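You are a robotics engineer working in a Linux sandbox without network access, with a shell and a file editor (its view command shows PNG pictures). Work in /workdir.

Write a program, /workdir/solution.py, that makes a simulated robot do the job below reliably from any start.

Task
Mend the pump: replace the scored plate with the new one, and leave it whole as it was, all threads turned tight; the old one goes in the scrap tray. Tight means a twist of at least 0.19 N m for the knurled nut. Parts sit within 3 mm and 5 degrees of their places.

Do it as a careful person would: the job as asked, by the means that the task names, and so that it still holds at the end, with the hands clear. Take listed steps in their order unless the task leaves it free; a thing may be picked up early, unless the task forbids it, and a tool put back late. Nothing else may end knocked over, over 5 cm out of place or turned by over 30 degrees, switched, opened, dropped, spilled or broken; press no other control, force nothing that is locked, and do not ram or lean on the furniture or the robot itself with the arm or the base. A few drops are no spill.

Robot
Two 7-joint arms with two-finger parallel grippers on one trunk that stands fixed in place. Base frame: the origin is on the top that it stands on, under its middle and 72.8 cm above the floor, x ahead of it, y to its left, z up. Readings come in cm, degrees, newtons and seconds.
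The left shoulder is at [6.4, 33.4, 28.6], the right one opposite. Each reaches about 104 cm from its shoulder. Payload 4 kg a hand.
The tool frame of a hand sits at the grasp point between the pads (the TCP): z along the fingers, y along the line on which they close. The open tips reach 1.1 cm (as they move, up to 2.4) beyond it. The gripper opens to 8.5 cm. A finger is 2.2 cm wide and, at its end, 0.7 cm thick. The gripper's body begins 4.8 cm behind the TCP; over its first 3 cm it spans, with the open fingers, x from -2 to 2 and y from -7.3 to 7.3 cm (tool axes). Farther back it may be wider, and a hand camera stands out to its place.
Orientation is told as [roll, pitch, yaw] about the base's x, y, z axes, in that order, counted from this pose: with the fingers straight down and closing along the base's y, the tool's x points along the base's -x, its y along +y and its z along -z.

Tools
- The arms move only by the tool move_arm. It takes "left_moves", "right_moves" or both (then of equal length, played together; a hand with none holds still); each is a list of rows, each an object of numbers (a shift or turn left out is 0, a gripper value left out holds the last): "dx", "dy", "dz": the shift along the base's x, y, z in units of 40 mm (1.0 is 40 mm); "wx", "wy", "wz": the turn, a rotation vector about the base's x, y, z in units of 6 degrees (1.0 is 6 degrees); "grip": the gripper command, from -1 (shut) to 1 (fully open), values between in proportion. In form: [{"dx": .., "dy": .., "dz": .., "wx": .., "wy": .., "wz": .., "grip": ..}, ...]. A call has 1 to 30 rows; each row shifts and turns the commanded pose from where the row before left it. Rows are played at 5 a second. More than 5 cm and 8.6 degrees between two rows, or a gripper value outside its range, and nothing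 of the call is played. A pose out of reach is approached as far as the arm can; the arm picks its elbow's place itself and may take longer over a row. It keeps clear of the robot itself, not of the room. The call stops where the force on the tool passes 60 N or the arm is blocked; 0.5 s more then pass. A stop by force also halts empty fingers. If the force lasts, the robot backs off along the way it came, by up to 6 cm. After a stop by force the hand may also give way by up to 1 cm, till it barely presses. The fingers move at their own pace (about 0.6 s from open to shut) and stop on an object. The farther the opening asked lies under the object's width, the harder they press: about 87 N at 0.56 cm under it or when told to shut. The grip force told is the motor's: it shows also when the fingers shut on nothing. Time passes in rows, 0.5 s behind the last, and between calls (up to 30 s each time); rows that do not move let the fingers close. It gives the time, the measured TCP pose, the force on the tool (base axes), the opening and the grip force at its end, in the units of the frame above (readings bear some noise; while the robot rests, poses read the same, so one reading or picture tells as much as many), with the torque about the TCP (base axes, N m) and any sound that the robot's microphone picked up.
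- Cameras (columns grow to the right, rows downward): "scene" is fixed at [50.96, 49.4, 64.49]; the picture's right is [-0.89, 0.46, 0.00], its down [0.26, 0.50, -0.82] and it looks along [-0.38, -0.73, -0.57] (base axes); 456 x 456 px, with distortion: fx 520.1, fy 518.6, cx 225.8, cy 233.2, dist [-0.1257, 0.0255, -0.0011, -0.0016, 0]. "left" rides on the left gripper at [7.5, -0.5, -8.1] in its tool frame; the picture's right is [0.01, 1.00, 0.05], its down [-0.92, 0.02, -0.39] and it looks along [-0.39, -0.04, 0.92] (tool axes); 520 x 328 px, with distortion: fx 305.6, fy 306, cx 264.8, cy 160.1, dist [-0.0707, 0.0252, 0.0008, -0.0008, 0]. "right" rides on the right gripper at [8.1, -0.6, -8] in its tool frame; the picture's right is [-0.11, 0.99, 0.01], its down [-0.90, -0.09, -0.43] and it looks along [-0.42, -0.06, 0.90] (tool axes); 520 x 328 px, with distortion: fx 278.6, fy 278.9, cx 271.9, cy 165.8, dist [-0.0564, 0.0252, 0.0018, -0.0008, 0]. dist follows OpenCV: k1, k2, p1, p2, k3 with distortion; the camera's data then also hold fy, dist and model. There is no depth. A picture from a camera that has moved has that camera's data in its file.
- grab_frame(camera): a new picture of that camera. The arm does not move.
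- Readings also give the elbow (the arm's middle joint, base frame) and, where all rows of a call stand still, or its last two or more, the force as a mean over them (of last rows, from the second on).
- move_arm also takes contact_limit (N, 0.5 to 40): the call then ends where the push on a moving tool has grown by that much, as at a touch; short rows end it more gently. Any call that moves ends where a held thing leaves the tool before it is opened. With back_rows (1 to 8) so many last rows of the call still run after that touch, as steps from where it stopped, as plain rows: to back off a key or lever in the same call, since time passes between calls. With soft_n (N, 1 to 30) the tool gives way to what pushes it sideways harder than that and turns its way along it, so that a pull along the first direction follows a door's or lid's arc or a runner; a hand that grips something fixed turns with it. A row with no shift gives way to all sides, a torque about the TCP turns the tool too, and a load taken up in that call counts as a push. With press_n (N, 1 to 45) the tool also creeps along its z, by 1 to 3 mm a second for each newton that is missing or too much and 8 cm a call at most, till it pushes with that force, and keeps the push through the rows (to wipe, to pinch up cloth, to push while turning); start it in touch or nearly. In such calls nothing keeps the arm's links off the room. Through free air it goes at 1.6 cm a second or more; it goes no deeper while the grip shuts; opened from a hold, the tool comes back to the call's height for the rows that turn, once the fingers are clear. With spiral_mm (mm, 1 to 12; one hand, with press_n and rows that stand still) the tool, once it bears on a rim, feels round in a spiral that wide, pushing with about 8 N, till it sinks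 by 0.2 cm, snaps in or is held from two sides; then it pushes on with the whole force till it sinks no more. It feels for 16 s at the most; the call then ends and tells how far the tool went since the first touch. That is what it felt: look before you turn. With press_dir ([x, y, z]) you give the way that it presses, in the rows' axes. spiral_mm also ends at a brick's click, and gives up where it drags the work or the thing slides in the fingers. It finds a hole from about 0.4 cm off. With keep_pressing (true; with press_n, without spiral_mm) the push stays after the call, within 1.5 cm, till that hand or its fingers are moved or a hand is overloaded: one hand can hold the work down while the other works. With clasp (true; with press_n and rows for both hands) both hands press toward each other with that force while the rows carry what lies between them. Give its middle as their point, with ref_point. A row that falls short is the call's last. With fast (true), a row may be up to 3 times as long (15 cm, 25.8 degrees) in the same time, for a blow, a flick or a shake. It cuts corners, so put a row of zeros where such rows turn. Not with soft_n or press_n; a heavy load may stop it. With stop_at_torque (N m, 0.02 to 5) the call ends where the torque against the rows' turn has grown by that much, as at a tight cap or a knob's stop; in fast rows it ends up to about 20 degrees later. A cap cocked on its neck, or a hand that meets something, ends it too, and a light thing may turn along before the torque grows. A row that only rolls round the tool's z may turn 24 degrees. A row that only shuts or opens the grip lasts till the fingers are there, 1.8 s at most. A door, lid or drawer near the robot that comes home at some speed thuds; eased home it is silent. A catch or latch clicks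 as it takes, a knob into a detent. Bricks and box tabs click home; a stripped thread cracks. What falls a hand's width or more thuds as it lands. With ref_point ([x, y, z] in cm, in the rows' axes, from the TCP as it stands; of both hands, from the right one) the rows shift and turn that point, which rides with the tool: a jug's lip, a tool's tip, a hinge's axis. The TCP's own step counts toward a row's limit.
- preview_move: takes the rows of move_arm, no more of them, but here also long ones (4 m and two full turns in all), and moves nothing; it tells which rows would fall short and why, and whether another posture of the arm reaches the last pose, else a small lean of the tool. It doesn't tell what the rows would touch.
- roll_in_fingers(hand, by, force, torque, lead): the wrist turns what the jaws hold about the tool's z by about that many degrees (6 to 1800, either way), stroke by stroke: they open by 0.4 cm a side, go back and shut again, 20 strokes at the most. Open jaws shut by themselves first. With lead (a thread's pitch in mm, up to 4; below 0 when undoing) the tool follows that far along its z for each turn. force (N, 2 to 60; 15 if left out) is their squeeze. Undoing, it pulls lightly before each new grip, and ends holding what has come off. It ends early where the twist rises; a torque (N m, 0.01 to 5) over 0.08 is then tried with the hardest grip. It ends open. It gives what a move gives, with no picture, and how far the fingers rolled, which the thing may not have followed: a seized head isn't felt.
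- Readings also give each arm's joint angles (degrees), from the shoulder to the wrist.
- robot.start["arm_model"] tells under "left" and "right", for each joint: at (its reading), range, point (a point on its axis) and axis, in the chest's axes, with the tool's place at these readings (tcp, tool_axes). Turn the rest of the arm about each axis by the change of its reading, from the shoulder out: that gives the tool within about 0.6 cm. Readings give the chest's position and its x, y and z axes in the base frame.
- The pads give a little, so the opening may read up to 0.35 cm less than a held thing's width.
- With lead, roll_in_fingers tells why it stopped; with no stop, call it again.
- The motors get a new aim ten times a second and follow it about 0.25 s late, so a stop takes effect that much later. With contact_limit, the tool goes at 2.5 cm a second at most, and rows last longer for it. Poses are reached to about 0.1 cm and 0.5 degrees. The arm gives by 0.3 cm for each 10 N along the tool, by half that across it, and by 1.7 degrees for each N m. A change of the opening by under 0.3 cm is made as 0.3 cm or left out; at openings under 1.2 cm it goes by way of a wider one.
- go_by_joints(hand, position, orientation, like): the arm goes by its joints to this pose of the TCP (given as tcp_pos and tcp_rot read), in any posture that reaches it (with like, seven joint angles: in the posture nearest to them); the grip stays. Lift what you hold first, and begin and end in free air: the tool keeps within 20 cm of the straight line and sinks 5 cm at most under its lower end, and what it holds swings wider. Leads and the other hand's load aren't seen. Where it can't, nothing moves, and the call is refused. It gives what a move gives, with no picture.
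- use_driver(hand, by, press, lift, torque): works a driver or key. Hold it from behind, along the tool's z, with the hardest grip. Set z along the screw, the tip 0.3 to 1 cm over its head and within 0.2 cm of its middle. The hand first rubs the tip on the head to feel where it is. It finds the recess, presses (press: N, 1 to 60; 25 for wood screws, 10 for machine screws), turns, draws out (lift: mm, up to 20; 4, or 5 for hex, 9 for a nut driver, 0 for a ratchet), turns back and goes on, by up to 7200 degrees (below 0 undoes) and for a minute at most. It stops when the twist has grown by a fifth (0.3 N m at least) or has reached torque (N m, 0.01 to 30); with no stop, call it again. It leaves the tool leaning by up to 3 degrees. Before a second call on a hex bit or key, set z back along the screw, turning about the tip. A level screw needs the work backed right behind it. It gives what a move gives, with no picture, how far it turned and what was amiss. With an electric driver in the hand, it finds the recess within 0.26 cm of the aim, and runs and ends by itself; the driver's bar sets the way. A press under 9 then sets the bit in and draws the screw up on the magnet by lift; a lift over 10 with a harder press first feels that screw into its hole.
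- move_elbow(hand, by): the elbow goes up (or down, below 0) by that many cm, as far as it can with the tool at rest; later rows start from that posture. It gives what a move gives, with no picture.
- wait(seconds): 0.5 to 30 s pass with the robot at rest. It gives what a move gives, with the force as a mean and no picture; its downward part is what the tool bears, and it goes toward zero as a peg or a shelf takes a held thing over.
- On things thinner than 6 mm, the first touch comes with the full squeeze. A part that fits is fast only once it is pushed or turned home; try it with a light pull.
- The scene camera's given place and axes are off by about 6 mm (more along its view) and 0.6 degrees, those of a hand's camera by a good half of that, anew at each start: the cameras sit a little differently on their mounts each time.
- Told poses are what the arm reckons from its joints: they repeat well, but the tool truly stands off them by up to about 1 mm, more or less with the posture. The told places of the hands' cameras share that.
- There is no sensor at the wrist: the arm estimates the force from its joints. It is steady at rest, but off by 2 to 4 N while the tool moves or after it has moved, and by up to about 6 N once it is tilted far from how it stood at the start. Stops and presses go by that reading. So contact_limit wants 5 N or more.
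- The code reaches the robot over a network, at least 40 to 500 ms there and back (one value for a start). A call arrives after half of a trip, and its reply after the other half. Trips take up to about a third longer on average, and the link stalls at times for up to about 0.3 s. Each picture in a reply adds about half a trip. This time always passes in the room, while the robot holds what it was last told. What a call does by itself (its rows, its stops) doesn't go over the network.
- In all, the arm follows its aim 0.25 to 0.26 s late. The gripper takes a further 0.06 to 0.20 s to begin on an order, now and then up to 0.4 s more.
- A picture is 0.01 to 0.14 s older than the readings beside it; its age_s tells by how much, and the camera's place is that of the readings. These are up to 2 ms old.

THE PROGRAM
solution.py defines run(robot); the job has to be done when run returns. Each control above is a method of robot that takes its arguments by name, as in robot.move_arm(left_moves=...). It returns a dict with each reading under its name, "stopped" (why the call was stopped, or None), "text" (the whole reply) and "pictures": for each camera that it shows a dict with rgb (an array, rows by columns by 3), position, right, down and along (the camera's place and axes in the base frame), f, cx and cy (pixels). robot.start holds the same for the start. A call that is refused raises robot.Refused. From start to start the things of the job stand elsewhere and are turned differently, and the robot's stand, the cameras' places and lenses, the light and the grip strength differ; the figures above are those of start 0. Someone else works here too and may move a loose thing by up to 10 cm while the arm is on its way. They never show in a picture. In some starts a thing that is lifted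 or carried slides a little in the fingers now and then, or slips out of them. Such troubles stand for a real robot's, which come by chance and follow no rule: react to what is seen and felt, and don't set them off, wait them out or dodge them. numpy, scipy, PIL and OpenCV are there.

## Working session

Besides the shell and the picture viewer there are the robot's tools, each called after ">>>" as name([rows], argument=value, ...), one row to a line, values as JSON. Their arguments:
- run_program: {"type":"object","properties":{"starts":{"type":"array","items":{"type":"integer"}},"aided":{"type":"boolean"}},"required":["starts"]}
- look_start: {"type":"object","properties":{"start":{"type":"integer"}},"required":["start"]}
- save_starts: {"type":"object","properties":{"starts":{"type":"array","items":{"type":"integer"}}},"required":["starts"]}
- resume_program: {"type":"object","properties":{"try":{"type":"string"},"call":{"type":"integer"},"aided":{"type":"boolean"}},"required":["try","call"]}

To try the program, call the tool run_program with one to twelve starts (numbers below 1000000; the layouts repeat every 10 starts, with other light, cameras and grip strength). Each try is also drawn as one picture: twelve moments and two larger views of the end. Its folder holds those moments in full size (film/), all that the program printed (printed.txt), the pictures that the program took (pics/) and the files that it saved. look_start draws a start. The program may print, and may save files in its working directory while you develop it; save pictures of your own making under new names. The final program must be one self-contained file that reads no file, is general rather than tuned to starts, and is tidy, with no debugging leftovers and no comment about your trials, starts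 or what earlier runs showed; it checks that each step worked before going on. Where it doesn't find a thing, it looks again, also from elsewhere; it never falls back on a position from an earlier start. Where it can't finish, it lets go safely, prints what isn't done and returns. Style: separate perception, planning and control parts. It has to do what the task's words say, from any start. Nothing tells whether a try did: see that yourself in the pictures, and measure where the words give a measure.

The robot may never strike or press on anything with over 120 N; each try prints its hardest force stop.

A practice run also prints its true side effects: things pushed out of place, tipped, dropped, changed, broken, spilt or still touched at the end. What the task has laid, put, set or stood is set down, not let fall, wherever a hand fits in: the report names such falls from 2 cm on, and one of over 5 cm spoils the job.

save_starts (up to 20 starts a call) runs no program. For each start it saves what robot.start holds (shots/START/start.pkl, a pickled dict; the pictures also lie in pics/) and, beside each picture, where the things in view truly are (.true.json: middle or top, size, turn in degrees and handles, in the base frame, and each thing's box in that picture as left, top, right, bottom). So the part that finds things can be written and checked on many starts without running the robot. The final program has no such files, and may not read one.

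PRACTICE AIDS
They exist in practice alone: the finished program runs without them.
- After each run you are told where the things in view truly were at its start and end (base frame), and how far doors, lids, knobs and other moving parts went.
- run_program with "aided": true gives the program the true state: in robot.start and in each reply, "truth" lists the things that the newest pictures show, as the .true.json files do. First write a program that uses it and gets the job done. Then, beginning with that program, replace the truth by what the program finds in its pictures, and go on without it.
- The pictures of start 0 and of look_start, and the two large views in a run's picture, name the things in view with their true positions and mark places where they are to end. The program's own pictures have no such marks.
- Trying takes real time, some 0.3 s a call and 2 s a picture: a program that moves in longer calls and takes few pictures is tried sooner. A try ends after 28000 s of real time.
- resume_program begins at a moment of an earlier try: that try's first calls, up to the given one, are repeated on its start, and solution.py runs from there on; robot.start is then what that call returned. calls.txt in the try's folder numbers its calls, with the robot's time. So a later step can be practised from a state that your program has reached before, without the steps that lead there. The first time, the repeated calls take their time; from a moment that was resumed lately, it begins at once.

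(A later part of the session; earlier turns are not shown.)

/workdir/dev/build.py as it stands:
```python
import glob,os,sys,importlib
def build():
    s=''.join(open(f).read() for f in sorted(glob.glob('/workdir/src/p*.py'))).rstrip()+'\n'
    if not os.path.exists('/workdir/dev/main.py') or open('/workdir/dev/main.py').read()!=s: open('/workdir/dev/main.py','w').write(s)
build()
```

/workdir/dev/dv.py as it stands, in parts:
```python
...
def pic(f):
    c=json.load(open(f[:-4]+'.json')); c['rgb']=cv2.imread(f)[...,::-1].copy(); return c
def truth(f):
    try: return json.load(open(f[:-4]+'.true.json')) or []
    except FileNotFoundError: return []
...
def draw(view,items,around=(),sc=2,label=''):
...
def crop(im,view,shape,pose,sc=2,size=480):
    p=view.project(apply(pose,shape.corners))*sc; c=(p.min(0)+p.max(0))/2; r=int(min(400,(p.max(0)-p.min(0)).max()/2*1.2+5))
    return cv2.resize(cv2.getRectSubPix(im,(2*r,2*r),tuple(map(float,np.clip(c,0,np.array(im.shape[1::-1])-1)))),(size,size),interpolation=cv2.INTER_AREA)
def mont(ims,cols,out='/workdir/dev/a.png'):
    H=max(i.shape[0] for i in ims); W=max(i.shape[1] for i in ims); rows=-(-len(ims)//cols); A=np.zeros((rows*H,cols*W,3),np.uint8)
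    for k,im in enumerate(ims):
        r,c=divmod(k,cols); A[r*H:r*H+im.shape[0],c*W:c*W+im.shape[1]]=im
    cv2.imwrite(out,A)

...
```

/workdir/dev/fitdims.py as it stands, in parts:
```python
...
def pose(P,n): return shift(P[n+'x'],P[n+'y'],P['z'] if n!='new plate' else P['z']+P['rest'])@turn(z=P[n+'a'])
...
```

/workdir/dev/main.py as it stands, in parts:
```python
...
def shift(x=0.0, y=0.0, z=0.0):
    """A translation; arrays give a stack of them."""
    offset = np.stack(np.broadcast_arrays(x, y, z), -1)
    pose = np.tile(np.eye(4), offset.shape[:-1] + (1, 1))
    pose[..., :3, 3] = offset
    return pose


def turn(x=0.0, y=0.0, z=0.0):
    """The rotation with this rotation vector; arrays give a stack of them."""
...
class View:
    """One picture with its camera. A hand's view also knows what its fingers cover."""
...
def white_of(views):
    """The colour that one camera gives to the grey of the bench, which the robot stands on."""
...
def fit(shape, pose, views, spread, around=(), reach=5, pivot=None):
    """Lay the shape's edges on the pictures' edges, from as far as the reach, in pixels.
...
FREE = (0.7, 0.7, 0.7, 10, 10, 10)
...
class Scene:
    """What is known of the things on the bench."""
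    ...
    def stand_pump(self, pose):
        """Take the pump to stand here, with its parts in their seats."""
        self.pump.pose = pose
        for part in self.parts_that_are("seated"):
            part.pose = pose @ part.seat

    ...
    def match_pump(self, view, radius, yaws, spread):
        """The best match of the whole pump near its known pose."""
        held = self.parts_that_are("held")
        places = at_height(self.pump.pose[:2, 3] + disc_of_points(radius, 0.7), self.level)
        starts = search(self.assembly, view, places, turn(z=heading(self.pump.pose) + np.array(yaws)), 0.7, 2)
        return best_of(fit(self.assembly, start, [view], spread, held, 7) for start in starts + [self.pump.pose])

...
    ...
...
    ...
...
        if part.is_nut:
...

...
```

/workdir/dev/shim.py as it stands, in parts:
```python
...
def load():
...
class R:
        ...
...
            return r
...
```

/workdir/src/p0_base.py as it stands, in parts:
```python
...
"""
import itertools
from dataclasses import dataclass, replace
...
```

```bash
        for place in [scene.tray.centre[:2]] * 2 if hinted else scene.bench.stations(scene.pump.centre):
            target = np.append(place, scene.level + TRAY_HEIGHT)
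            self.use(self.hand_to_see(target))
            self.overviews.append(self.look_at(target, 32))
            if scene.spot_tray(self.overviews[-1:]):
                return
        scene.tray.pose = None
        raise Mishap("the scrap tray isn't to be seen")

    def find(self, part):
        """Look for a part: where it was last or seems to be, and then all over the bench."""
        scene = self.scene
        if part.pose is None:
            hints = scene.sightings(part.shape, self.overviews, scene.level + 1, np.arange(0, 180, 10))[:4]
        else:
            hints = [part.pose]

        def sweep():
            for place in scene.bench.stations((hints + [scene.pump.pose])[0][:3, 3]):
                target = np.append(place, scene.level)
                self.use(self.hand_to_see(target))
                part.pose = shift(*target)
                match = best_of(scene.candidates(part, self.look_at(target, 30), 18))
                if match.support > HINTED:
                    yield match.pose

        for pose in itertools.chain(hints, sweep()):
            part.pose = pose
            self.use(self.hand_to_see(part.centre))
            view = self.look_at(part.centre, 22)
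            if scene.spot(part, view):
                self.overviews.append(view)
                return
        part.pose = hints[0] if hints else None
        raise Mishap(f"the {part.name} isn't to be seen")


class Fitter(Mover):
    """Handles the pump's parts."""

    def attempt(self, step, *arguments):
        """Do a step, anew after each mishap. Raises the last mishap if it never works."""
        for left in reversed(range(10)):
            try:
                self.recover()
                return step(*arguments)
            except (Mishap, self.robot.Refused):
                if not left:
                    raise

    def recover(self):
        """Take note of a dropped part, and bring the hand up into free air."""
        arm, part = self.arm, self.held
        if part and not arm.loaded:
            self.scene.drop(part, arm.pose @ inverse(self.grasp))
            self.held = self.pump_seen_by = None
            arm.wait(2.0)
        if arm and not self.held and (part or arm.squeeze > 3):
            arm.grip(min(arm.opening + 1.2, FULLY_OPEN))
        if arm:
            arm.go(self.above(arm.pose), within=0.3)

    def see(self, part, within=np.inf):
        """Look at a part from here, where it should not be farther off than given."""
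        view, before = self.look(), part.pose
        if difference(part.pose, self.scene.seat_of(part))[0] < 3:
            self.check_pump(view)
        if not self.scene.spot(part, view):
            part.state = "lost"
            raise Mishap(f"the {part.name} isn't where it was")
        if length(apply(part.pose, part.shape.hull) - apply(before, part.shape.hull)).max() > within:
            raise Mishap(f"the {part.name} has moved")

    def close_on(self, part, grasp, hardest=False):
        """Bring the fingers down round a part, guided by sight, and close them."""
        arm = self.arm
        tool = part.pose @ grasp
        opening = Terrain(self.scene, [part]).opening_at(tool, part.width)
        hover = shift(z=max(self.above(tool, opening)[2, 3] - tool[2, 3], 3.5))
        self.travel(hover @ tool)
        arm.grip(opening)
        for within, lift in ((2.0, hover), (0.6, np.eye(4))):
            before = part.pose
            self.see(part, within)
            tool = carried_along(part, before, tool)
            arm.go(lift @ tool)
            blocked = lift is hover and arm.feel_to(tool, 0.5) > 0.3
            if blocked:
                self.planner.refused.append((arm.hand, tool))
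                raise Mishap(f"the fingers didn't get round the {part.name}")
        self.pump_seen_by = None if part.state == "seated" else self.pump_seen_by
        arm.grip(0 if hardest else part.width - 0.5)
        if arm.squeeze < 5 or abs(arm.opening - part.width) > 0.45:
            raise Mishap(f"the fingers didn't close on the {part.name}")

    def take_up(self, part):
        self.held, self.grasp, part.state = part, inverse(part.pose) @ self.arm.pose, "held"
        self.arm.loaded = True

    def check_hold(self, view):
        if not self.scene.spot_held(self.held, view, self.arm.pose):
            raise Mishap(f"the {self.held.name} isn't to be seen in the fingers")
        self.grasp = inverse(self.held.pose) @ self.arm.pose

    def pick(self, part, move):
        self.use(move.hand)
        if move.place == "seat" and self.pump_seen_by is not self.arm:
            self.check_pump(None)
        if part.is_nut and part.state == "seated":
            self.unscrew(part)
        else:
            self.close_on(part, move.grasp)
            self.scene.note_spin(part)
            self.take_up(part)
        if self.arm.feel_to(self.above(self.arm.pose), 0.5) > 0.5:
            raise Mishap(f"the {part.name} didn't come free")
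        self.check_hold(self.look())

    def put(self, part, move):
        arm = self.arm
        self.travel(self.above(move.goal @ self.grasp))
        if move.place == "seat":
            self.insert(part)
        else:
            self.check_hold(self.look())
            tool = move.goal @ self.grasp
            arm.go(self.above(tool), within=0.2)
            if arm.feel_to(shift(z=-0.12) @ tool) > 0.6:
                self.scene.note_obstacle(part, move.goal)
                raise Mishap(f"something is in the way of the {part.name}")
        self.let_go(part)
        arm.go(self.above(shift(z=3.5) @ arm.pose), within=0.3)
        self.see(part)

    def insert(self, part):
        """Lower the held part into its seat. If it lands on a rim, try a little to each side."""
        arm, scene = self.arm, self.scene
        for x, y, spin in ((0, 0, 0), (0, 0, 1), (1, 0, -1), (-1, 0, 0), (0, 1, 2), (0, -1, -2)):
            view = self.look()
            self.check_hold(view)
            if part.is_round or not scene.shows_pump(view):
                self.check_pump(view)
            seat = part.twin_near(scene.seat_of(part), part.pose)
            tool = seat @ shift(0.12 * x, 0.12 * y) @ turn(z=spin * (5 if part.is_round else 0.4)) @ self.grasp
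            entry = shift(z=part.design.entry * part.scale - part.seat[2, 3] + 0.3) @ tool
            arm.go(shift(z=arm.pose[2, 3] - tool[2, 3]) @ tool, within=0.2)
            if arm.feel_to(entry, 0.5) < 0.3:
                arm.go(entry, within=0.05)
                bottom = shift(z=THREAD_LENGTH - 0.2 if part.is_nut else -0.08) @ tool
                if arm.feel_to(bottom) < (0.4 if part.is_nut else 0.3):
                    return
            arm.go(shift(z=entry[2, 3] + 0.5 - arm.pose[2, 3]) @ arm.pose, 0.5, 0.2)
        raise Mishap(f"the {part.name} doesn't go into its seat")

    def let_go(self, part):
        arm = self.arm
        part.pose, part.state = arm.pose @ inverse(self.grasp), "loose"
        self.held, arm.loaded = None, False
        arm.grip(Terrain(self.scene, [part]).opening_at(arm.pose, part.width))

    def bring(self, part, place):
        """Bring a part to its seat, into the tray or onto the bench, from wherever it is."""
        for _ in range(10):
            if part.state == "lost":
                self.find(part)
            if self.scene.is_at(part, place):
                return
            move = self.planner.move(part, place, self.arm.hand, self.grasp if self.held else None)
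            if not np.isfinite(move.cost):
                part.state = "lost" if part.state == "loose" else part.state
                raise Mishap(f"no hand can move the {part.name}")
            (self.put if self.held else self.pick)(part, move)
        raise Mishap(f"the {part.name} doesn't stay where it is put")

    def slide_pump(self, goal):
        """Slide the closed pump over the bench, unless it stands near the goal already."""
        scene = self.scene
        distance, angle = difference(scene.pump.pose, scene.on_bench(goal))
        terrain = Terrain(scene, [scene.pump, *scene.parts_that_are("seated")])
        move = self.planner.slide(terrain, scene.on_bench(goal), self.arm.hand)
        if (distance < 1.2 and angle < 8) or not np.isfinite(move.cost):
            return
        self.use(move.hand)
        self.close_on(scene.parts["cover"], move.grasp)
        self.arm.go(scene.on_bench(goal) @ inverse(scene.pump.pose) @ self.arm.pose, 0.5, 0.3)
        scene.move_pump(scene.on_bench(goal))
        self.recover()
        self.check_pump(self.look())
        if difference(scene.pump.pose, goal)[0] > 1.2:
            raise Mishap("the pump didn't slide along")

    def grip_nut(self, nut, way, hardest):
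        """Grip a nut at the start of a stroke, anticlockwise (1) or clockwise (-1). Gives the stroke's angle."""
        arm = self.arm
        tools = self.planner.strokes(Terrain(self.scene, [nut]), arm.hand, nut, nut.pose)[::way]
        if len(tools) < 8:
            raise Mishap(f"there is no room to turn the {nut.name}")
        if difference(arm.pose, tools[0])[0] > 1:
            self.close_on(nut, inverse(nut.pose) @ tools[0], hardest)
        else:
            arm.grip(nut.width + 0.9)
            self.roll(twist_of(arm.hand, tools[0]) - twist_of(arm.hand, arm.pose))
            before = nut.pose
            self.see(nut, 1.0)
            arm.go(carried_along(nut, before, tools[0]))
            arm.grip(0 if hardest else nut.width - 0.45)
        return 6.0 * (len(tools) - 1)

    def roll(self, angle, turn_pace=8.4, **options):
        """Turn the tool about its own axis, anticlockwise from above. Tells whether it went all the way."""
        way = self.arm.pose @ turn(z=-np.linspace(0, angle, 4))
        return self.arm.follow(way, 1.0, turn_pace, **options)

    def press(self, depth):
        """Aim the tool lower than it can go; the arm gives, and so presses with about 33 N for each cm."""
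        self.arm.play([{"dz": -depth / 4}])

    def turn_nut(self, nut, angle, turn_pace, torque):
        """Turn the gripped nut. Tells the twist that it put up, and whether the pump was turned along."""
        finished = self.roll(angle, turn_pace, stop_at_torque=torque)
        before = self.scene.pump.pose
        self.see(nut)
        turned_along = np.sign(angle) * heading(self.scene.pump.pose @ inverse(before)) > 3 + 0.015 * abs(angle)
        return -np.sign(angle) * self.arm.twist if finished else torque, turned_along

    def unscrew(self, nut):
        """Undo a nut till it is seen to come off its stud, and keep hold of it."""
        scene, depth = self.scene, 0.4
        while depth:
            self.grip_nut(nut, 1, True)
            self.press(depth)
            depth = depth + 0.3 if self.turn_nut(nut, 15, 4, 2.0)[1] else 0
            if depth > 1.4:
                raise Mishap(f"the {nut.name} doesn't turn")
        to_go = 3 * 360
        for _ in range(60):
            rise = scene.rise_of(nut)
            if rise < THREAD_LENGTH - 0.25:
                to_go = 360 * ((THREAD_LENGTH - rise) / THREAD_PITCH + 0.8)
            stroke = self.grip_nut(nut, 1, False)
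            self.turn_nut(nut, stroke, 8.4, 1.0)
            to_go -= stroke
            if to_go < 0 and self.comes_off(nut):
                return
        raise Mishap(f"the {nut.name} doesn't come off")

    def comes_off(self, nut):
        """Lift the gripped nut a little. If the pump comes along, let it down again."""
        arm, low = self.arm, self.arm.pose
        self.take_up(nut)
        arm.follow([low, shift(z=0.9) @ low], 0.3)
        if self.scene.pump_stands_flat(self.look()):
            return True
        arm.go(low, 0.3)
        self.let_go(nut)
        self.see(nut)
        return False

    def screw_down(self, nut):
        """Run a nut down its stud till it is about a turn from its seat."""
        self.bring(nut, "seat")
        for _ in range(60):
            free = 360 * (self.scene.rise_of(nut) - 0.1) / THREAD_PITCH
            if free < 60:
                return
            stroke = self.grip_nut(nut, -1, False)
            self.press(0.25)
            if self.turn_nut(nut, -min(stroke, free), 8.4, 0.4)[1] and self.scene.rise_of(nut) < 0.25:
                return
        raise Mishap(f"the {nut.name} doesn't run down its stud")

    def tighten(self, nut):
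        """Turn a nut with the hardest grip, by short steps, till it has twice put up far more than the twist asked.

        That is so when the wrist feels it, or when the pump is turned along although it is pressed onto the bench.
        If neither happens within two turns, the pads have been slipping round it, which takes more as well.
        """
        self.screw_down(nut)
        to_go, proofs = 720, 0
        while to_go > 0 and proofs < 2:
            stroke, twists = self.grip_nut(nut, -1, True), [0, 0, 0]
            self.press(0.5)
            for _ in range(int(stroke // 12)):
                twist, turned_along = self.turn_nut(nut, -12, 4.1, 0.6)
                twists.append(twist)
                to_go -= 12
                if turned_along or np.mean(twists[-4:]) > 2 * TIGHT:
                    proofs += 1
                    break
        self.recover()
        if self.scene.rise_of(nut) > 0.15:
            raise Mishap(f"the {nut.name} stays high on its stud")


def carried_along(part, before, tool):
    """The tool's pose at a part that has moved from a pose; a round part's spin doesn't matter."""
    pose = part.pose
    if part.is_round:
        pose = pose @ turn(z=heading(inverse(pose) @ before))
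    return pose @ inverse(before) @ tool


EOF
cat > src/p6_job.py <<'EOF'
# ======================================================================================
# The job
# ======================================================================================

TIGHT = 0.19  # N m
STRIP_ORDER = ["coupling", "first nut", "second nut", "cover", "seal plate", "idler gear", "drive gear", "gear case"]


class Repair(Fitter):
    """The steps of the repair."""

    def __init__(self, robot):
        super().__init__(robot)
        self.home = self.station = None

    def find_things(self):
        scene = self.scene
        if scene.pump.pose is None:
            self.find_pump()
        self.use(self.planner.station().hand or self.arm.hand)
        self.home = scene.pump.pose
        self.find_tray()
        new_plate = scene.parts["new plate"]
        self.find(new_plate)
        new_plate.pose = new_plate.twin_near(new_plate.pose, scene.pump.pose)
        scene.map_bench(self.overviews, scene.things([new_plate]))

    def set_up(self):
        """Stand the pump where one hand can work on it, and keep room on the bench for the plates."""
        self.station = self.planner.station()
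        if not np.isfinite(self.station.cost):
            self.station = Move(0, self.arm.hand, goal=self.home)
        self.take_station()
        for name, place in (("scored plate", "tray"), ("new plate", "seat"),
                            ("gear case", "bench"), ("seal plate", "bench"), ("cover", "bench")):
            self.planner.reserve(self.scene.parts[name], place, self.station.hand)

    def take_station(self):
        self.slide_pump(self.station.goal)
        self.use(self.station.hand)

    def take_off(self, part):
        if part.is_nut and not self.held:
            self.take_station()
        self.bring(part, "bench")
        self.planner.reserved.pop(part, None)

    def scrap(self, part):
        if not self.held and self.scene.tray.pose is None:
            self.find_tray()
        self.bring(part, "tray")
        self.find_tray()
        if not self.scene.is_at(part, "tray"):
            raise Mishap(f"the {part.name} isn't in the tray")

    def fit(self, part):
        self.planner.reserved.clear()
        self.bring(part, "seat")
        if part.is_nut:
            self.take_station()
            self.tighten(part)

    def steps(self):
        parts = self.scene.parts
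        return [
            ("look round", self.survey),
            ("find the pump, the scrap tray and the new plate", self.find_things),
            ("make room for the work", self.set_up),
            *[(f"take off the {name}", self.take_off, parts[name]) for name in STRIP_ORDER],
            ("put the scored plate in the scrap tray", self.scrap, parts["scored plate"]),
            *[(f"fit the {name}", self.fit, parts[name]) for name in ["new plate", *reversed(STRIP_ORDER)]],
            ("stand the pump where it stood", lambda: self.slide_pump(self.home)),
            ("draw the hand back", self.withdraw),
        ]

    def give_up(self):
        """Set down what is held, on the bench or else right here, and draw the hand back."""
        with contextlib.suppress(Mishap, self.robot.Refused):
            if self.held:
                self.attempt(self.bring, self.held, "bench")
        with contextlib.suppress(Mishap, self.robot.Refused):
            if self.held:
                self.arm.feel_to(shift(z=-self.arm.pose[2, 3]) @ self.arm.pose)
                self.let_go(self.held)
        with contextlib.suppress(Mishap, self.robot.Refused):
            if self.arm:
                self.attempt(self.withdraw)


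def run(robot):
    repair = Repair(robot)
    steps = repair.steps()
    for done, (_, *step) in enumerate(steps):
        try:
            repair.attempt(*step)
        except (Mishap, robot.Refused) as trouble:
            repair.give_up()
            print(f"Stopped, as {trouble}. Not done: " + "; ".join(words for words, *_ in steps[done:]) + ".")
            return
    print("The pump is mended.")
EOF
python - <<'EOF'
p='/workdir/src/p3_scene.py'; s=open(p).read()
s=s.replace('''    def declare(self, mask, plain):
        self.looks[mask], self.plain[mask] = 8, 8 * plain
''','''    def declare(self, things, margin, plain):
        mask = Map.distance_to(Map.relief(things, -np.inf) > -np.inf) <= margin
        self.looks[mask], self.plain[mask] = 8, 8 * plain

    def stations(self, near):
        """Places to look at for a search of the bench, the nearest first."""
        places = near[:2] + disc_of_points(90, 20)
        return places[Map.distance_to(self.free)[Map.cells(places)] < 7]
''')
s=s.replace('''    def on_bench(self, pose):''','''    def map_bench(self, views, things):
        """Map the bench anew, with these things known to stand on it."""
        things, self.bench = [ROBOT, *things], BenchMap()
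        anchors = np.vstack([*COLUMNS.values(), *[thing.centre[:2] for thing in things]])
        self.bench.find_borders([view for view in views if view.eye[2] > 45], self.level, anchors)
        for view in views:
            self.bench.add(view, self.level, things)
        self.bench.declare(things, 1.0, True)

    def note_obstacle(self, part, pose):
        """Something unknown kept the part from coming down at this pose."""
        self.bench.declare([replace(part, pose=pose)], 0, False)

    def note_spin(self, part):
        """Keep how a round part is turned in its seat, so that it goes back the same."""
        if part.is_round and part.state == "seated":
            part.spin = heading(inverse(self.pump.pose @ part.design.seat) @ part.pose)
            self.assemblies.clear()

    def drop(self, part, pose):
        """Take a part to have fallen straight down from this pose."""
        seat = self.seat_of(part)
        level = Map.relief(self.things([part]), self.level)[Map.cells(pose[:3, 3])]
        if length((pose - seat)[:2, 3]) < 0.3:
            level = seat[2, 3] + THREAD_LENGTH * part.is_nut
        part.pose, part.state = shift(z=level - pose[2, 3]) @ pose, "lost"

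    def on_bench(self, pose):''')
s=s.replace('''    def move_pump(self, pose):''','''    def forget_pump(self):
        for thing in [self.pump, *self.parts_that_are("seated")]:
            thing.pose = None

    def move_pump(self, pose):''')
s=s.replace('''    def is_in_tray(self, part):
        corners = apply(inverse(self.tray.pose) @ part.pose, part.shape.corners)
        return np.all(np.abs(corners) < self.tray.shape.corners.max(0))
''','''    def is_at(self, part, place):
        if place == "seat" or part.state != "loose":
            return place == "seat" and part.state == "seated"
        if place == "bench":
            apart = length(apply(self.pump.pose, self.pump.shape.hull) - apply(part.pose, part.shape.hull)[:, None])
            return tilt(part.pose) < 8 and part.pose[2, 3] < self.level + 0.5 and apart.min() > 1
        corners = apply(inverse(self.tray.pose) @ part.pose, part.shape.corners)
        return np.all(np.abs(corners) < self.tray.shape.corners.max(0))
''')
s=s.replace('''    def match_in_seat(self, part, view):''','''    def shows_pump(self, view):
        """Whether what little may show of the pump past a held plate is where it is expected."""
        match = fit(self.assembly, self.pump.pose, [view], FLAT, self.parts_that_are("held"))
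        return match.support > HINTED and np.all(np.array(difference(match.pose, self.pump.pose)) < (0.3, 2))

    def pump_stands_flat(self, view):
        match = fit(self.assembly, self.pump.pose, [view], FREE, self.parts_that_are("held"))
        return match.support > SEEN and np.all(np.array(difference(match.pose, self.pump.pose)) < (0.3, 1.5))

    def match_in_seat(self, part, view):''')
open(p,'w').write(s)

p='/workdir/src/p4_plan.py'; s=open(p).read()
s=s.replace('''    def above(self, tools, opening, load):
        """The tool's poses, raised where the hand or its load would not pass safely."""
        points = np.vstack([finger_points(opening), HAND_POINTS, load])
        return shift(z=np.maximum(1.5 - headroom(self.feared, tools, points), 0)) @ tools
''','''    def above(self, tools, opening, load, wary=True):
        """The tool's poses, raised till the hand and its load are clear of the things; if wary, of clutter too."""
        points = np.vstack([finger_points(opening), HAND_POINTS, load])
        return shift(z=np.maximum(1.5 - headroom(self.feared if wary else self.tops, tools, points), 0)) @ tools
''')
s=s.replace('''        self.feared = widened(np.maximum(self.known, self.clutter), 1.2)
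''','''        self.tops = widened(np.where(self.known < 100, self.known, scene.level), 1.2)
        self.feared = np.maximum(self.tops, widened(self.clutter, 1.2))
''')
s=s.replace('''            by_robot = heights > 60
            if headroom(self.known, shift(z=40) @ tools, HAND_POINTS).min() < 0:
                continue
            heights[by_robot] = max(start[2, 3], goal[2, 3], *heights[~by_robot]) + 2
            tools[:, 2, 3] = ndimage.maximum_filter1d(ndimage.grey_closing(heights, 9), 3)
            way = np.vstack([[start], tools, [goal]])
            cost = (length(np.diff(way[:, :3, 3], axis=0)).sum() + 3 * by_robot.sum()
                    + posture_cost(hand, tools[2:-2]).max(initial=0)
''','''            tools[:, 2, 3] = ndimage.maximum_filter1d(ndimage.grey_closing(heights, 9), 3)
            way = np.vstack([[start], tools, [goal]])
            gaps = TO_TRUNK[Map.cells(apply(tools, np.vstack([HAND_POINTS, load])))].min(1)
            cost = (length(np.diff(way[:, :3, 3], axis=0)).sum() + ramp(gaps, 3, 0.1)[1:-1].sum()
                    + posture_cost(hand, tools[2:-2]).max(initial=0)
''')
s=s.replace('''def widened(layer, radius):''','''TO_TRUNK = Map.distance_to(Map.relief([ROBOT], 0) > 100)


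def widened(layer, radius):''').replace('''])


TO_TRUNK''','''])
TO_TRUNK''')
s=s.replace('''alike = (length(tools[..., :3, 3] - pose[:3, 3]) < 3) & (length((tools - pose)[..., :3, 0]) < 0.1)''','''alike = (length((tools - pose)[..., :2, 3]) < 3) & (length((tools - pose)[..., :3, 0]) < 0.4)''')
s=s.replace('''    def viewpoint(self, hand, tool, mount, target, distance, facing=None):
        """The cost and the tool's pose of a look at the target, if possible with the camera on a given side."""
''','''    def bare_spot(self, hand, tool):
        """The tool's pose for a touch of the bare bench near the pump, with the fingers nearly shut."""
        terrain = Terrain(self.scene)
        places = Map.PLACES[::5, ::5][terrain.room[::5, ::5] > 0]
        facings = turn(z=bearing(places - COLUMNS[hand]) + twist_of(hand, tool))
        tools = shift(*places.T, self.scene.level + fingertip(3.0)) @ facings @ FINGERS_DOWN
        costs = (self.costs(terrain, hand, tools, (3.0,)) + length(places - self.scene.pump.centre[:2])
                 + ramp(terrain.room[Map.cells(places)], 8, 4))
        return tools[costs.argmin()]

    def viewpoint(self, hand, tool, mount, load, target, distance, facing=None):
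        """The cost and the tool's pose of a look at the target, past any load; if it can be, from a given side."""
        aim = unit(np.array([0.55 * bool(len(load)), 0, 1]))
''')
s=s.replace("UP[None] * (distance + farther)","aim[None] * (distance + farther)").replace("terrain.above(tools, FULLY_OPEN, NO_LOAD)","terrain.above(tools, FULLY_OPEN, load)")
s=s.replace("self.slide(terrain, pose, option.hand).hand)","self.slide(terrain, pose, option.hand).cost < np.inf)").replace("cheapest([Move(np.inf), *options])","cheapest(options)")
open(p,'w').write(s)
EOF
cat > dev/shim.py <<'EOF'
"""dev harness: wraps the program with logging"""
import sys, os, time, json, pickle, traceback, importlib.util, functools
import numpy as np, cv2
np.set_printoptions(precision=2,suppress=True,linewidth=200)
NAMES={'cover':'pump cover','coupling':'shaft coupling','first nut':'knurled nut','second nut':'knurled nut','pump':'pump base'}
def load():
    src=open('/workdir/dev/main.py').read(); open('prog.py','w').write(src)
    spec=importlib.util.spec_from_file_location('main','prog.py'); M=importlib.util.module_from_spec(spec); sys.modules['main']=M; spec.loader.exec_module(M); return M
class Stop(BaseException): pass
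class R:
    """logging robot"""
    def __init__(s,robot): s.r=robot; s.start=robot.start; s.Refused=robot.Refused; s.t=robot.start.get('time',0); s.n=0; s.truth=[]; s.f=None; s.t0=time.time()
    def __getattr__(s,name):
        if name.startswith('__'): raise AttributeError(name)
        def call(**kw):
            s.n+=1
            try: r=getattr(s.r,name)(**kw)
            except s.Refused as e: print('      REFUSED',name,str(kw)[:200],e); raise
            s.t=r.get('time',s.t)
            if name=='grab_frame':
                s.f=sorted((a for a in os.listdir('pics') if a.endswith('png')),key=lambda a:int(a.split('_')[0]))[-1]; s.truth=r.get('truth') or []
                if s.truth: json.dump(s.truth,open('pics/'+s.f[:-4]+'.true.json','w'))
            elif name=='preview_move':
                if 'fall short' in r['text']: print('      PREVIEW',r['text'][:400])
            else:
                h=kw.get('hand') or ('left' if 'left_moves' in kw else 'right' if 'right_moves' in kw else getattr(s,'_h','left')); h=h if isinstance(h,str) else 'left'; s._h=h
                rows=kw.get(h+'_moves',[]); o={k:v for k,v in kw.items() if not k.endswith('moves') and k not in('hand','position','orientation','like')}
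                x=[k for k in r if 'reach' in k]
                print(f"      #{s.n} {s.t:.1f} {h[0]} {name if not rows else len(rows)} {o or ''}",np.array(r[h+'_tcp_pos']),np.array(r[h+'_tcp_rot']),'F',np.array(r[h+'_ft_force']).round(),'Mz',r[h+'_moment'][2],'w',r[h+'_grip_width'],r[h+'_gripper_force'],'q',np.round(r[h+'_joint angles']).astype(int),('STOP '+r['stopped'][:60]) if r['stopped'] else '',('HEARD '+str(r['heard'])) if r.get('heard') else '',x or '')
            r.pop('truth',None)
            return r
        return call
def P(M,p): return f"({p[0,3]:.2f},{p[1,3]:.2f},{p[2,3]:.2f} h{M.heading(p):.1f} t{M.tilt(p):.1f})" if p is not None else 'None'
def instrument(M,rb,dump=True):
    def err(th):
        ts=[t for t in rb.truth if t['name']==NAMES.get(th.name,th.name) and 'centre' in t]
        if not ts or th.pose is None: return ''
        t=min(ts,key=lambda t:np.linalg.norm(t['centre']-th.centre)); per=getattr(getattr(th,'design',None),'period',360)
        return f"ERR {th.centre-t['centre']} yaw {(M.heading(th.pose)-t['yaw']+per/2)%per-per/2:.1f} truetilt {t.get('tilt')}"
    def wrap(cls,name,after=None,before=None):
        f=getattr(cls,name)
        @functools.wraps(f)
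        def g(*a,**k):
            if before: before(*a,**k)
            t=time.process_time(); r=f(*a,**k)
            if after: after(r,time.process_time()-t,*a,**k)
            return r
        setattr(cls,name,g)
    sup=[]
    wrap(M,'fit',after=lambda r,t,*a,**k:sup.append(r.support))
    def S():
        o=f"{sup[0]:.2f}/{max(sup):.2f}/{sup[-1]:.2f}x{len(sup)}" if sup else '-'; sup.clear(); return o
    def nm(a): return a.name if hasattr(a,'name') else f"Move({a.cost:.0f},{a.hand},{a.place},{P(M,a.goal)})" if isinstance(a,M.Move) else P(M,a) if getattr(a,'shape',0)==(4,4) else '' if isinstance(a,M.View) else getattr(a,'__name__',None) or str(np.round(a,2) if isinstance(a,(float,np.ndarray)) else a)
    def keep(sc,v,th):
        with open('seen.pkl','ab') as f: pickle.dump((rb.f,th.name,th.pose,sc.scale,[(t.name,t.pose,getattr(t,'state','')) for t in sc.things()+sc.parts_that_are('held')]),f)
    for n in ('spot','spot_held'):
        wrap(M.Scene,n,before=lambda *a,**k:sup.clear(),after=lambda r,t,sc,part,v,*a,n=n,**k:(print('   ',rb.f,n,part.name,r,S(),part.state,P(M,part.pose),f"rise {sc.rise_of(part):.2f}" if part.state=='seated' else '',err(part),f"{t:.1f}s"),keep(sc,v,part)))
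    for n in ('spot_pump','shows_pump','pump_stands_flat'):
        wrap(M.Scene,n,before=lambda *a,**k:sup.clear(),after=lambda r,t,sc,v,n=n:(print('   ',rb.f,n,r,S(),P(M,sc.pump.pose),err(sc.pump),f"{t:.1f}s"),keep(sc,v,sc.pump)))
    wrap(M.Scene,'match_pump',after=lambda r,t,sc,*a:print('   ',rb.f,'match_pump',f"{r.support:.2f}",P(M,r.pose),f"{t:.1f}s"))
    wrap(M.Scene,'spot_tray',after=lambda r,t,sc,*a:print('   ',rb.f,'tray',r,P(M,sc.tray.pose),r and sc.tray.shape.corners.max(0)*2,[x for x in rb.truth if 'tray' in x['name']]))
    wrap(M.Scene,'sightings',after=lambda r,t,*a:print('    sightings',[P(M,p) for p in r],f"{t:.1f}s"))
    wrap(M,'calibrate',after=lambda r,t,*a:print('    calib',r[0][:3,3],M.rotation_between(np.eye(4),r[0]),P(M,r[1]),r[2]))
    for n in ('move','station','slide'):
        if n!='slide': wrap(M.Planner,n,after=lambda r,t,pl,*a,n=n,**k:print('    plan',n,*[nm(x) for x in a[:2]],nm(r),f"{t:.1f}s"))
    def look(r,t,arm):
        pickle.dump((arm.white,arm.correction,arm.pose,arm.opening),open('pics/'+rb.f[:-4]+'.pk','wb'))
    wrap(M.Arm,'look',after=look)
    for cls,ns in ((M.Mover,'calibrate find find_pump find_tray look_at'),(M.Fitter,'pick put insert close_on slide_pump unscrew screw_down tighten comes_off')):
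        for n in ns.split():
            if hasattr(cls,n): wrap(cls,n,before=lambda s,*a,n=n,**k:print(' ',n,*[nm(x) for x in a]))
    def step(s,f,*a):
        if dump: save(s,rb,f'state_{rb.n}.pkl')
        print(f"STEP #{rb.n} t={rb.t:.0f} real={time.time()-rb.t0:.0f}",nm(f),*[nm(x) for x in a])
        if rb.until and rb.until in ' '.join([nm(f),*[nm(x) for x in a]]): raise Stop()
    wrap(M.Fitter,'attempt',before=step)
    def mis(s,msg):
        Exception.__init__(s,msg); print(f'MISHAP #{rb.n}',msg); rb.mishaps+=1
        if rb.mishaps>rb.most: raise Stop()
    M.Mishap.__init__=mis
    M.View.__getstate__=lambda v:{k:x for k,x in v.__dict__.items() if k in('picture','white','told_pose','pose','clear')}
    M.Shape.__reduce__=lambda s:(M.Shape,(s.prisms,))
    M.Design.__reduce__=lambda d:(design,([k for k,v in M.DESIGNS.items() if v is d][0],))
def design(k): return sys.modules['main'].DESIGNS[k]
import gzip
class Pk(pickle.Pickler):
    def persistent_id(s,o): return 'robot' if isinstance(o,R) else None
def save(rep,rb,f):
    ov=rep.overviews
    if rep.station is not None: rep.overviews=[]
    with gzip.open(f,'wb',1) as o: Pk(o).dump(rep)
    rep.overviews=ov
def restore(f,rb=None):
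    class U(pickle.Unpickler):
        def persistent_load(s,i): return rb
    return U(gzip.open(f,'rb')).load()
def run(robot,until=None,most=12,resume=None,first=None):
    out=sys.stdout; sys.stdout=open('log.txt','w',buffering=1)
    M=load(); rb=R(robot); rb.until=until; rb.mishaps=0; rb.most=most; instrument(M,rb)
    try:
        if resume:
            rep=restore(resume,rb); rb.n=int(resume.split('_')[-1][:-4]); M.Repair.__init__=lambda s,r:s.__dict__.update(rep.__dict__)
            steps=M.Repair.steps
            M.Repair.steps=lambda s:(lambda L:L[[first in w[0] for w in L].index(True):])(steps(s))
        M.run(rb)
    except Stop: print('STOPPED BY HARNESS')
    except Exception: traceback.print_exc(file=sys.stdout)
    print(f'END t={rb.t:.0f} real={time.time()-rb.t0:.0f}'); sys.stdout=out
EOF
cat > solution.py <<'EOF'
import sys; sys.path.insert(0,'/workdir/dev')
import shim
def run(robot): shim.run(robot,until='take_off',most=4)
EOF
python dev/build.py; cd dev; python -c "import main"; wc -l main.py
```

```text
2087 main.py
```

```bash
cd /workdir; sed -i 's/^import itertools/import contextlib\nimport itertools/' src/p0_base.py; python dev/build.py; wc -l src/*.py; ls src
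```

```text
  125 src/p0_base.py
  284 src/p1_shapes.py
  245 src/p2_see.py
  416 src/p3_scene.py
  355 src/p4_plan.py
  563 src/p5_control.py
  100 src/p6_job.py
 2088 total
p0_base.py
p1_shapes.py
p2_see.py
p3_scene.py
p4_plan.py
p5_control.py
p6_job.py
```

>>> run_program(starts=[0], aided=true)

```text
start 0: the program ran to its end; ended at 185 s after 96 calls; force stops 0; side effects: none; picture: runs/015_start0/film.png
truly, at the start (base frame, cm): new plate middle [12.1, 4.6, 1.0], turned 94.0 degrees; gear case middle [20.1, -22.9, 4.2], turned 94.0 degrees; idler gear middle [20.0, -21.4, 5.1], turned 112.0 degrees; seal plate middle [20.1, -22.9, 5.3], turned 94.0 degrees; pump cover middle [20.1, -22.9, 6.2], turned 94.0 degrees; shaft coupling middle [20.2, -24.3, 8.4], turned 94.0 degrees; knurled nut middle [20.5, -28.8, 7.7], turned 158.0 degrees; knurled nut middle [19.7, -16.9, 7.7], turned -59.0 degrees; scored plate middle [20.1, -22.9, 3.1], turned 94.0 degrees; scrap tray top [3.7, -57.5, -0.5], turned 59.0 degrees; pump base middle [20.1, -22.9, 3.7], turned 94.0 degrees
truly, at the end (base frame, cm): new plate middle [12.1, 4.6, 1.0], turned 94.0 degrees; gear case middle [20.1, -22.9, 4.2], turned 94.0 degrees; idler gear middle [20.0, -21.4, 5.1], turned 112.0 degrees; seal plate middle [20.1, -22.9, 5.3], turned 94.0 degrees; pump cover middle [20.1, -22.9, 6.2], turned 94.0 degrees; shaft coupling middle [20.2, -24.3, 8.4], turned 94.0 degrees; knurled nut middle [20.5, -28.8, 7.7], turned 158.0 degrees; knurled nut middle [19.7, -16.9, 7.7], turned -59.0 degrees; scored plate middle [20.1, -22.9, 3.1], turned 94.0 degrees; scrap tray top [3.7, -57.5, -0.5], turned 59.0 degrees; scrap tray middle [3.7, -57.5, 0.8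], turned 59.0 degrees; pump base middle [20.1, -22.9, 3.7], turned 94.0 degrees; pump leaflet middle [-17.8, -22.9, 12.5], turned 88.0 degrees
```

```bash
cd /workdir; grep -v '^      #' runs/015_start0/log.txt | cut -c1-220; grep '^      #' runs/015_start0/log.txt | sed -n '1,4p;17,32p' | cut -c1-200
```

```text
STEP #0 t=0 real=0 survey
      REFUSED go_by_joints {'hand': 'right', 'position': [44.41370098098698, -49.30304257123912, 95.84449257189934], 'orientation': [0.0, 88.0, 157.00329373826816], 'like': [-22.996706261731834, -8.0, 0.0, 40.0, 0.0, 60.
STEP #29 t=97 real=79 find_things
  find_pump
    sightings ['(20.57,-22.17,0.01 h95.9 t2.7)'] 6.0s
  look_at [ 20.57 -22.17   4.01] 30
    047_left.png match_pump 0.39 (20.45,-23.57,0.41 h94.7 t1.8) 1.2s
  look_at [25.  0.  4.] 30
    051_left.png match_pump 0.09 (24.89,-14.14,0.34 h30.5 t1.4) 0.5s
  look_at [5. 0. 4.] 30
    054_left.png match_pump 0.15 (-7.90,-1.41,-0.47 h15.6 t1.4) 0.5s
  look_at [ 25. -20.   4.] 30
    058_left.png match_pump 0.51 (20.56,-23.20,0.63 h94.8 t0.4) 1.1s
    plan station Move(0,left,None,(20.56,-23.20,0.00 h94.8 t0.0)) 0.0s
  calibrate
  look_at [ 20.56 -23.2    3.49] 21 -215.48
    071_left.png match_pump 0.42 (19.84,-22.41,-0.51 h94.6 t0.9) 0.3s
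  look_at [ 20.56 -23.2    3.49] 21 -145.48
    075_left.png match_pump 0.35 (20.24,-23.21,-0.28 h94.6 t1.0) 0.2s
  look_at [ 20.56 -23.2    3.49] 21 -75.48
    079_left.png match_pump 0.42 (20.05,-23.29,-0.14 h94.5 t0.2) 0.2s
  look_at [ 20.56 -23.2    3.49] 21 -5.48
    082_left.png match_pump 0.36 (20.32,-23.27,-0.50 h94.8 t2.3) 0.2s
  look_at [ 20.56 -23.2    3.49] 21 64.52
    087_left.png match_pump 0.30 (20.36,-23.47,-0.94 h94.7 t1.6) 0.3s
    calib [ 1.9  -0.   18.47] [  3.69 -22.28  51.63] (20.57,-23.06,-0.80 h38.3 t0.0) 0.28099614112110427
  find_tray
    087_left.png tray True (4.82,-57.01,-0.80 h58.4 t0.0) [21.07 12.95  6.8 ] [{'name': 'scrap tray', 'top': [3.7, -57.5, -0.5], 'size': [19.4, 11.6], 'yaw': 59.0}, {'name': 'scrap tray', 'centre': [3.7, -57.5, 0.8], 'si
  look_at [  4.82 -57.01   2.6 ] 32
    090_left.png tray False (4.82,-57.01,-0.80 h58.4 t0.0) False [{'name': 'scrap tray', 'top': [3.7, -57.5, -0.5], 'size': [19.4, 11.6], 'yaw': 59.0}, {'name': 'scrap tray', 'centre': [3.7, -57.5, 0.8], 'size': [20.0, 1
  look_at [  4.82 -57.01   2.6 ] 32
    093_left.png tray False (4.82,-57.01,-0.80 h58.4 t0.0) False [{'name': 'scrap tray', 'top': [3.7, -57.5, -0.5], 'size': [19.4, 11.6], 'yaw': 59.0}, {'name': 'scrap tray', 'centre': [3.7, -57.5, 0.8], 'size': [20.0, 1
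MISHAP #72 the scrap tray isn't to be seen
    plan station Move(0,left,None,(20.57,-23.06,-0.80 h38.3 t0.0)) 0.0s
  find_tray
    093_left.png tray True (4.82,-57.01,-0.80 h58.4 t0.0) [21.07 12.95  6.8 ] [{'name': 'scrap tray', 'top': [3.7, -57.5, -0.5], 'size': [19.4, 11.6], 'yaw': 59.0}, {'name': 'scrap tray', 'centre': [3.7, -57.5, 0.8], 'si
  look_at [  4.82 -57.01   2.6 ] 32
    096_left.png tray False (4.82,-57.01,-0.80 h58.4 t0.0) False [{'name': 'scrap tray', 'top': [3.7, -57.5, -0.5], 'size': [19.4, 11.6], 'yaw': 59.0}, {'name': 'scrap tray', 'centre': [3.7, -57.5, 0.8], 'size': [20.0, 1
  look_at [  4.82 -57.01   2.6 ] 32
    100_left.png tray False (4.82,-57.01,-0.80 h58.4 t0.0) False [{'name': 'scrap tray', 'top': [3.7, -57.5, -0.5], 'size': [19.4, 11.6], 'yaw': 59.0}, {'name': 'scrap tray', 'centre': [3.7, -57.5, 0.8], 'size': [20.0, 1
MISHAP #78 the scrap tray isn't to be seen
    plan station Move(0,left,None,(20.57,-23.06,-0.80 h38.3 t0.0)) 0.0s
  find_tray
    100_left.png tray True (4.82,-57.01,-0.80 h58.4 t0.0) [21.07 12.95  6.8 ] [{'name': 'scrap tray', 'top': [3.7, -57.5, -0.5], 'size': [19.4, 11.6], 'yaw': 59.0}, {'name': 'scrap tray', 'centre': [3.7, -57.5, 0.8], 'si
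  look_at [  4.82 -57.01   2.6 ] 32
    103_left.png tray False (4.82,-57.01,-0.80 h58.4 t0.0) False [{'name': 'scrap tray', 'top': [3.7, -57.5, -0.5], 'size': [19.4, 11.6], 'yaw': 59.0}, {'name': 'scrap tray', 'centre': [3.7, -57.5, 0.8], 'size': [20.0, 1
  look_at [  4.82 -57.01   2.6 ] 32
    106_left.png tray False (4.82,-57.01,-0.80 h58.4 t0.0) False [{'name': 'scrap tray', 'top': [3.7, -57.5, -0.5], 'size': [19.4, 11.6], 'yaw': 59.0}, {'name': 'scrap tray', 'centre': [3.7, -57.5, 0.8], 'size': [20.0, 1
MISHAP #84 the scrap tray isn't to be seen
    plan station Move(0,left,None,(20.57,-23.06,-0.80 h38.3 t0.0)) 0.0s
  find_tray
    106_left.png tray True (4.79,-57.07,-0.80 h58.4 t0.0) [20.94 12.95  6.8 ] [{'name': 'scrap tray', 'top': [3.7, -57.5, -0.5], 'size': [19.4, 11.6], 'yaw': 59.0}, {'name': 'scrap tray', 'centre': [3.7, -57.5, 0.8], 'si
  look_at [  4.79 -57.07   2.6 ] 32
    109_left.png tray False (4.79,-57.07,-0.80 h58.4 t0.0) False [{'name': 'scrap tray', 'top': [3.7, -57.5, -0.5], 'size': [19.4, 11.6], 'yaw': 59.0}, {'name': 'scrap tray', 'centre': [3.7, -57.5, 0.8], 'size': [20.0, 1
  look_at [  4.79 -57.07   2.6 ] 32
    113_left.png tray False (4.79,-57.07,-0.80 h58.4 t0.0) False [{'name': 'scrap tray', 'top': [3.7, -57.5, -0.5], 'size': [19.4, 11.6], 'yaw': 59.0}, {'name': 'scrap tray', 'centre': [3.7, -57.5, 0.8], 'size': [20.0, 1
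MISHAP #90 the scrap tray isn't to be seen
    plan station Move(0,left,None,(20.57,-23.06,-0.80 h38.3 t0.0)) 0.0s
  find_tray
    113_left.png tray True (4.79,-57.07,-0.80 h58.4 t0.0) [20.94 12.95  6.8 ] [{'name': 'scrap tray', 'top': [3.7, -57.5, -0.5], 'size': [19.4, 11.6], 'yaw': 59.0}, {'name': 'scrap tray', 'centre': [3.7, -57.5, 0.8], 'si
  look_at [  4.79 -57.07   2.6 ] 32
    116_left.png tray False (4.79,-57.07,-0.80 h58.4 t0.0) False [{'name': 'scrap tray', 'top': [3.7, -57.5, -0.5], 'size': [19.4, 11.6], 'yaw': 59.0}, {'name': 'scrap tray', 'centre': [3.7, -57.5, 0.8], 'size': [20.0, 1
  look_at [  4.79 -57.07   2.6 ] 32
    119_left.png tray False (4.79,-57.07,-0.80 h58.4 t0.0) False [{'name': 'scrap tray', 'top': [3.7, -57.5, -0.5], 'size': [19.4, 11.6], 'yaw': 59.0}, {'name': 'scrap tray', 'centre': [3.7, -57.5, 0.8], 'size': [20.0, 1
MISHAP #96 the scrap tray isn't to be seen
STOPPED BY HARNESS
END t=185 real=169
      #1 1.3 l 2  [45.65 -4.88 37.98] [0.  0.1 0. ] F [ 1. -0. -1.] Mz -0.09 w 8.52 0.0 q [ 45  35   4  45  -2 101 138]   
      #2 9.1 l go_by_joints  [33.47  6.71 44.01] [  0.1   0.2 136.2] F [ 1. -2. -1.] Mz -0.08 w 8.52 0.1 q [44  9  1 72  0 99  1]   
      #3 11.9 l go_by_joints  [36.14  4.21 95.85] [ -0.7  88.  135.6] F [-0. -2. -2.] Mz 0.39 w 8.52 0.0 q [41 -8 -1 40 -2 60  1]   
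      #4 13.4 r 4  [ 40.99 -47.83  38.02] [ 0.  -0.1  0. ] F [ 0. -0.  0.] Mz 0.06 w 8.52 0.1 q [  18   11   51   84   -9   89 -147]   
      #25 83.5 r go_by_joints  [ 40.96 -47.84  43.99] [  -0.1    0.  -158.1] F [ 0. -1.  1.] Mz 0.03 w 8.52 0.1 q [-24  10  -1  72   0  99  45]   
      #27 89.3 r go_by_joints  [ 40.97 -47.87  43.99] [  0.1  -0.2 -67.9] F [ 0. -0.  0.] Mz -0.03 w 8.52 0.0 q [-24   9  -1  72   0  99 135]   
      #29 97.2 r go_by_joints  [ 44.43 -49.34  95.82] [  7.6  88.1 164.8] F [0. 1. 2.] Mz -0.19 w 8.52 0.0 q [-21  -8   2  40   0  60   0]   
      #30 107.0 l go_by_joints  [33.43  6.73 44.04] [ -0.2  -0.1 136.4] F [ 1. -1. -2.] Mz -0.05 w 8.52 0.0 q [40 10 -5 71  1 99 -1]   
      #32 111.8 l 19  [ 22.37 -26.37  23.31] [  0.4   0.1 135.1] F [ 0.  0. -1.] Mz -0.01 w 8.52 0.1 q [ 71  46  -8  50   6  83 -32]   
      #35 116.0 l 9  [26.83 -4.21 23.46] [ -0.1   0.1 135. ] F [-1. -0. -2.] Mz 0.05 w 8.52 0.1 q [ 54  20 -10  96   4  64 -19]   
      #38 119.3 l 8  [ 7.76 -3.6  23.43] [ -0.2   0.  149.9] F [ 2. -1. -1.] Mz 0.11 w 8.52 0.1 q [ 76  13 -14 106   4  61 -61]   
      #41 123.2 l 11  [ 27.81 -23.7   23.35] [ -0.2  -0.1 149.9] F [ 1. -0. -1.] Mz -0.19 w 8.52 0.0 q [ 66  45  -6  52   5  83 -41]   
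      #43 127.0 l 2  [ 27.83 -23.62  23.4 ] [  0.2   0.  149.9] F [ 1. -0. -0.] Mz -0.15 w 3.0 0.1 q [ 66  45  -7  53   4  82 -41]   
      #45 131.5 l 18  [  5.96 -17.03   4.85] [ -0.2  -0.1 129. ] F [ 1. -0.  0.] Mz 0.02 w 3.0 0.0 q [ 83  44 -11  94  11  43 -48]   
      #46 135.0 l 18 {'contact_limit': 9} [  6.02 -17.03   1.52] [ -0.2  -0.1 129. ] F [ 1. -0.  1.] Mz 0.06 w 2.95 0.0 q [ 84  48 -10  95  12  39 -49] STOP stopped in row 14 (left hand): the force on
      #47 136.4 l 7 {'contact_limit': 9} [  5.98 -17.06   1.52] [ -0.2  -0.1 129. ] F [ 0.  1. -0.] Mz 0.06 w 2.95 0.1 q [ 84  48 -10  95  12  39 -49] STOP stopped in row 3 (left hand): the force on t
      #48 137.9 l 4  [  6.06 -17.     4.5 ] [  0.2   0.  128.5] F [-0.  0. -3.] Mz -0.04 w 3.0 0.1 q [ 83  44 -11  94  11  42 -48]   
      #49 139.4 l 2  [  6.05 -17.     4.48] [  0.2   0.  128.5] F [-0.  0. -3.] Mz -0.04 w 8.52 0.1 q [ 83  44 -11  94  11  42 -48]   
      #51 144.8 l 22  [ 20.62 -21.71  14.64] [  0.    0.2 -30. ] F [-1.  0. -1.] Mz -0.08 w 8.52 0.0 q [ 50  54 -54  72  42  74 107]   
      #53 147.8 l move_elbow {'by': 15} [ 20.61 -21.68  14.67] [ -0.1   0.2 -29.8] F [ 2. -0. -1.] Mz -0.08 w 8.52 0.0 q [ 69  43 -11  74   8  64 129]   ['left hand out of reach, approached as far as 
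```

```bash
cd /workdir; grep REFUSED runs/015_start0/log.txt | cut -c200-700; cat >> dev/dv.py <<'EOF'

import shim
def view(run,f):
    if isinstance(f,int): f=glob.glob(f'{run}/pics/{f:03d}_*.png')[0]
    elif '/' not in f: f=f'{run}/pics/{f}'
    if os.path.exists(f[:-4]+'.pk'):
        w,c,t,o=pickle.load(open(f[:-4]+'.pk','rb'))
        if w is None:
            cam=f[:-4].split('_')[-1]; w=white_of([View(pic(g),None,c,*pickle.load(open(g[:-4]+'.pk','rb'))[2:]) for g in sorted(glob.glob(f'{run}/pics/*_{cam}.png')) if os.path.exists(g[:-4]+'.pk')][:4])
        v=View(pic(f),w,c,t,o); v.tool=t
    else: v=View(pic(f)); v.white=white_of([v])
    v.f=f; return v
def seen(run):
    out=[]
    with open(run+'/seen.pkl','rb') as f:
        while True:
            try: out.append(pickle.load(f))
            except EOFError: return out
def T(f,name): return [t for t in truth(f) if t['name']==name and 'centre' in t]
EOF
cat > /tmp/a.py <<'EOF'
import sys; sys.path.insert(0,'/workdir/dev')
from dv import *
run='runs/015_start0'; sc=Scene(); sc.level=-0.8; sc.stand_pump(shift(20.56,-23.2,-.8)@turn(z=94.8)); ims=[]
for n in (47,71,75,79,82,87):
    v=view(run,n); m=sc.match_pump(v,3,(-5,0,5),FREE); m2=fit(sc.assembly,m.pose,[v],FREE,(),7); m3=fit(sc.assembly,m2.pose,[v],FREE,(),7)
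    tp=shift(20.1,-22.85,-0.81)@turn(z=94); tp[:3,3]=v.eye+(tp[:3,3]-v.eye)/1.05; m4=fit(sc.assembly,tp,[v],FREE,(),7)
    print(m.support,m2.support,m3.support,m4.support,m.pose[:3,3],m4.pose[:3,3],v.white)
    ims.append(crop(draw(v,[(sc.assembly,m.pose)]),v,sc.assembly,m.pose))
mont(ims,3)
EOF
python /tmp/a.py
```

```text
, 0.0, 40.0, 0.0, 60.0, 0.0] it found no way there; nothing moved
0.45765488571937013 0.47766780749864385 0.48314003930963495 0.6454766789323181 [ 20.35 -22.96  -0.28] [ 20.49 -23.28   0.99] [135.62 135.65 132.76]
0.4169356964604052 0.42007849854904866 0.4249660077254266 0.6945306877814266 [ 19.84 -22.41  -0.51] [ 19.8  -22.61   0.56] [135.62 135.65 132.76]
0.35354802368766214 0.35150988863022586 0.35012333485750835 0.6627111729483947 [ 20.24 -23.21  -0.28] [ 19.77 -23.01   0.57] [135.62 135.65 132.76]
0.4241132616392865 0.5930575251651506 0.627264007245105 0.623303676955009 [ 20.05 -23.29  -0.13] [ 20.18 -23.26   0.61] [135.62 135.65 132.76]
0.3548585390430102 0.3539519244179143 0.35148137232673043 0.6156425352066135 [ 20.32 -23.27  -0.5 ] [ 20.51 -22.91   0.53] [135.62 135.65 132.76]
0.29525527490998127 0.30882722603309265 0.3015883794986653 0.680306885955051 [ 20.36 -23.46  -0.93] [ 20.35 -22.55   0.55] [135.62 135.65 132.76]
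```

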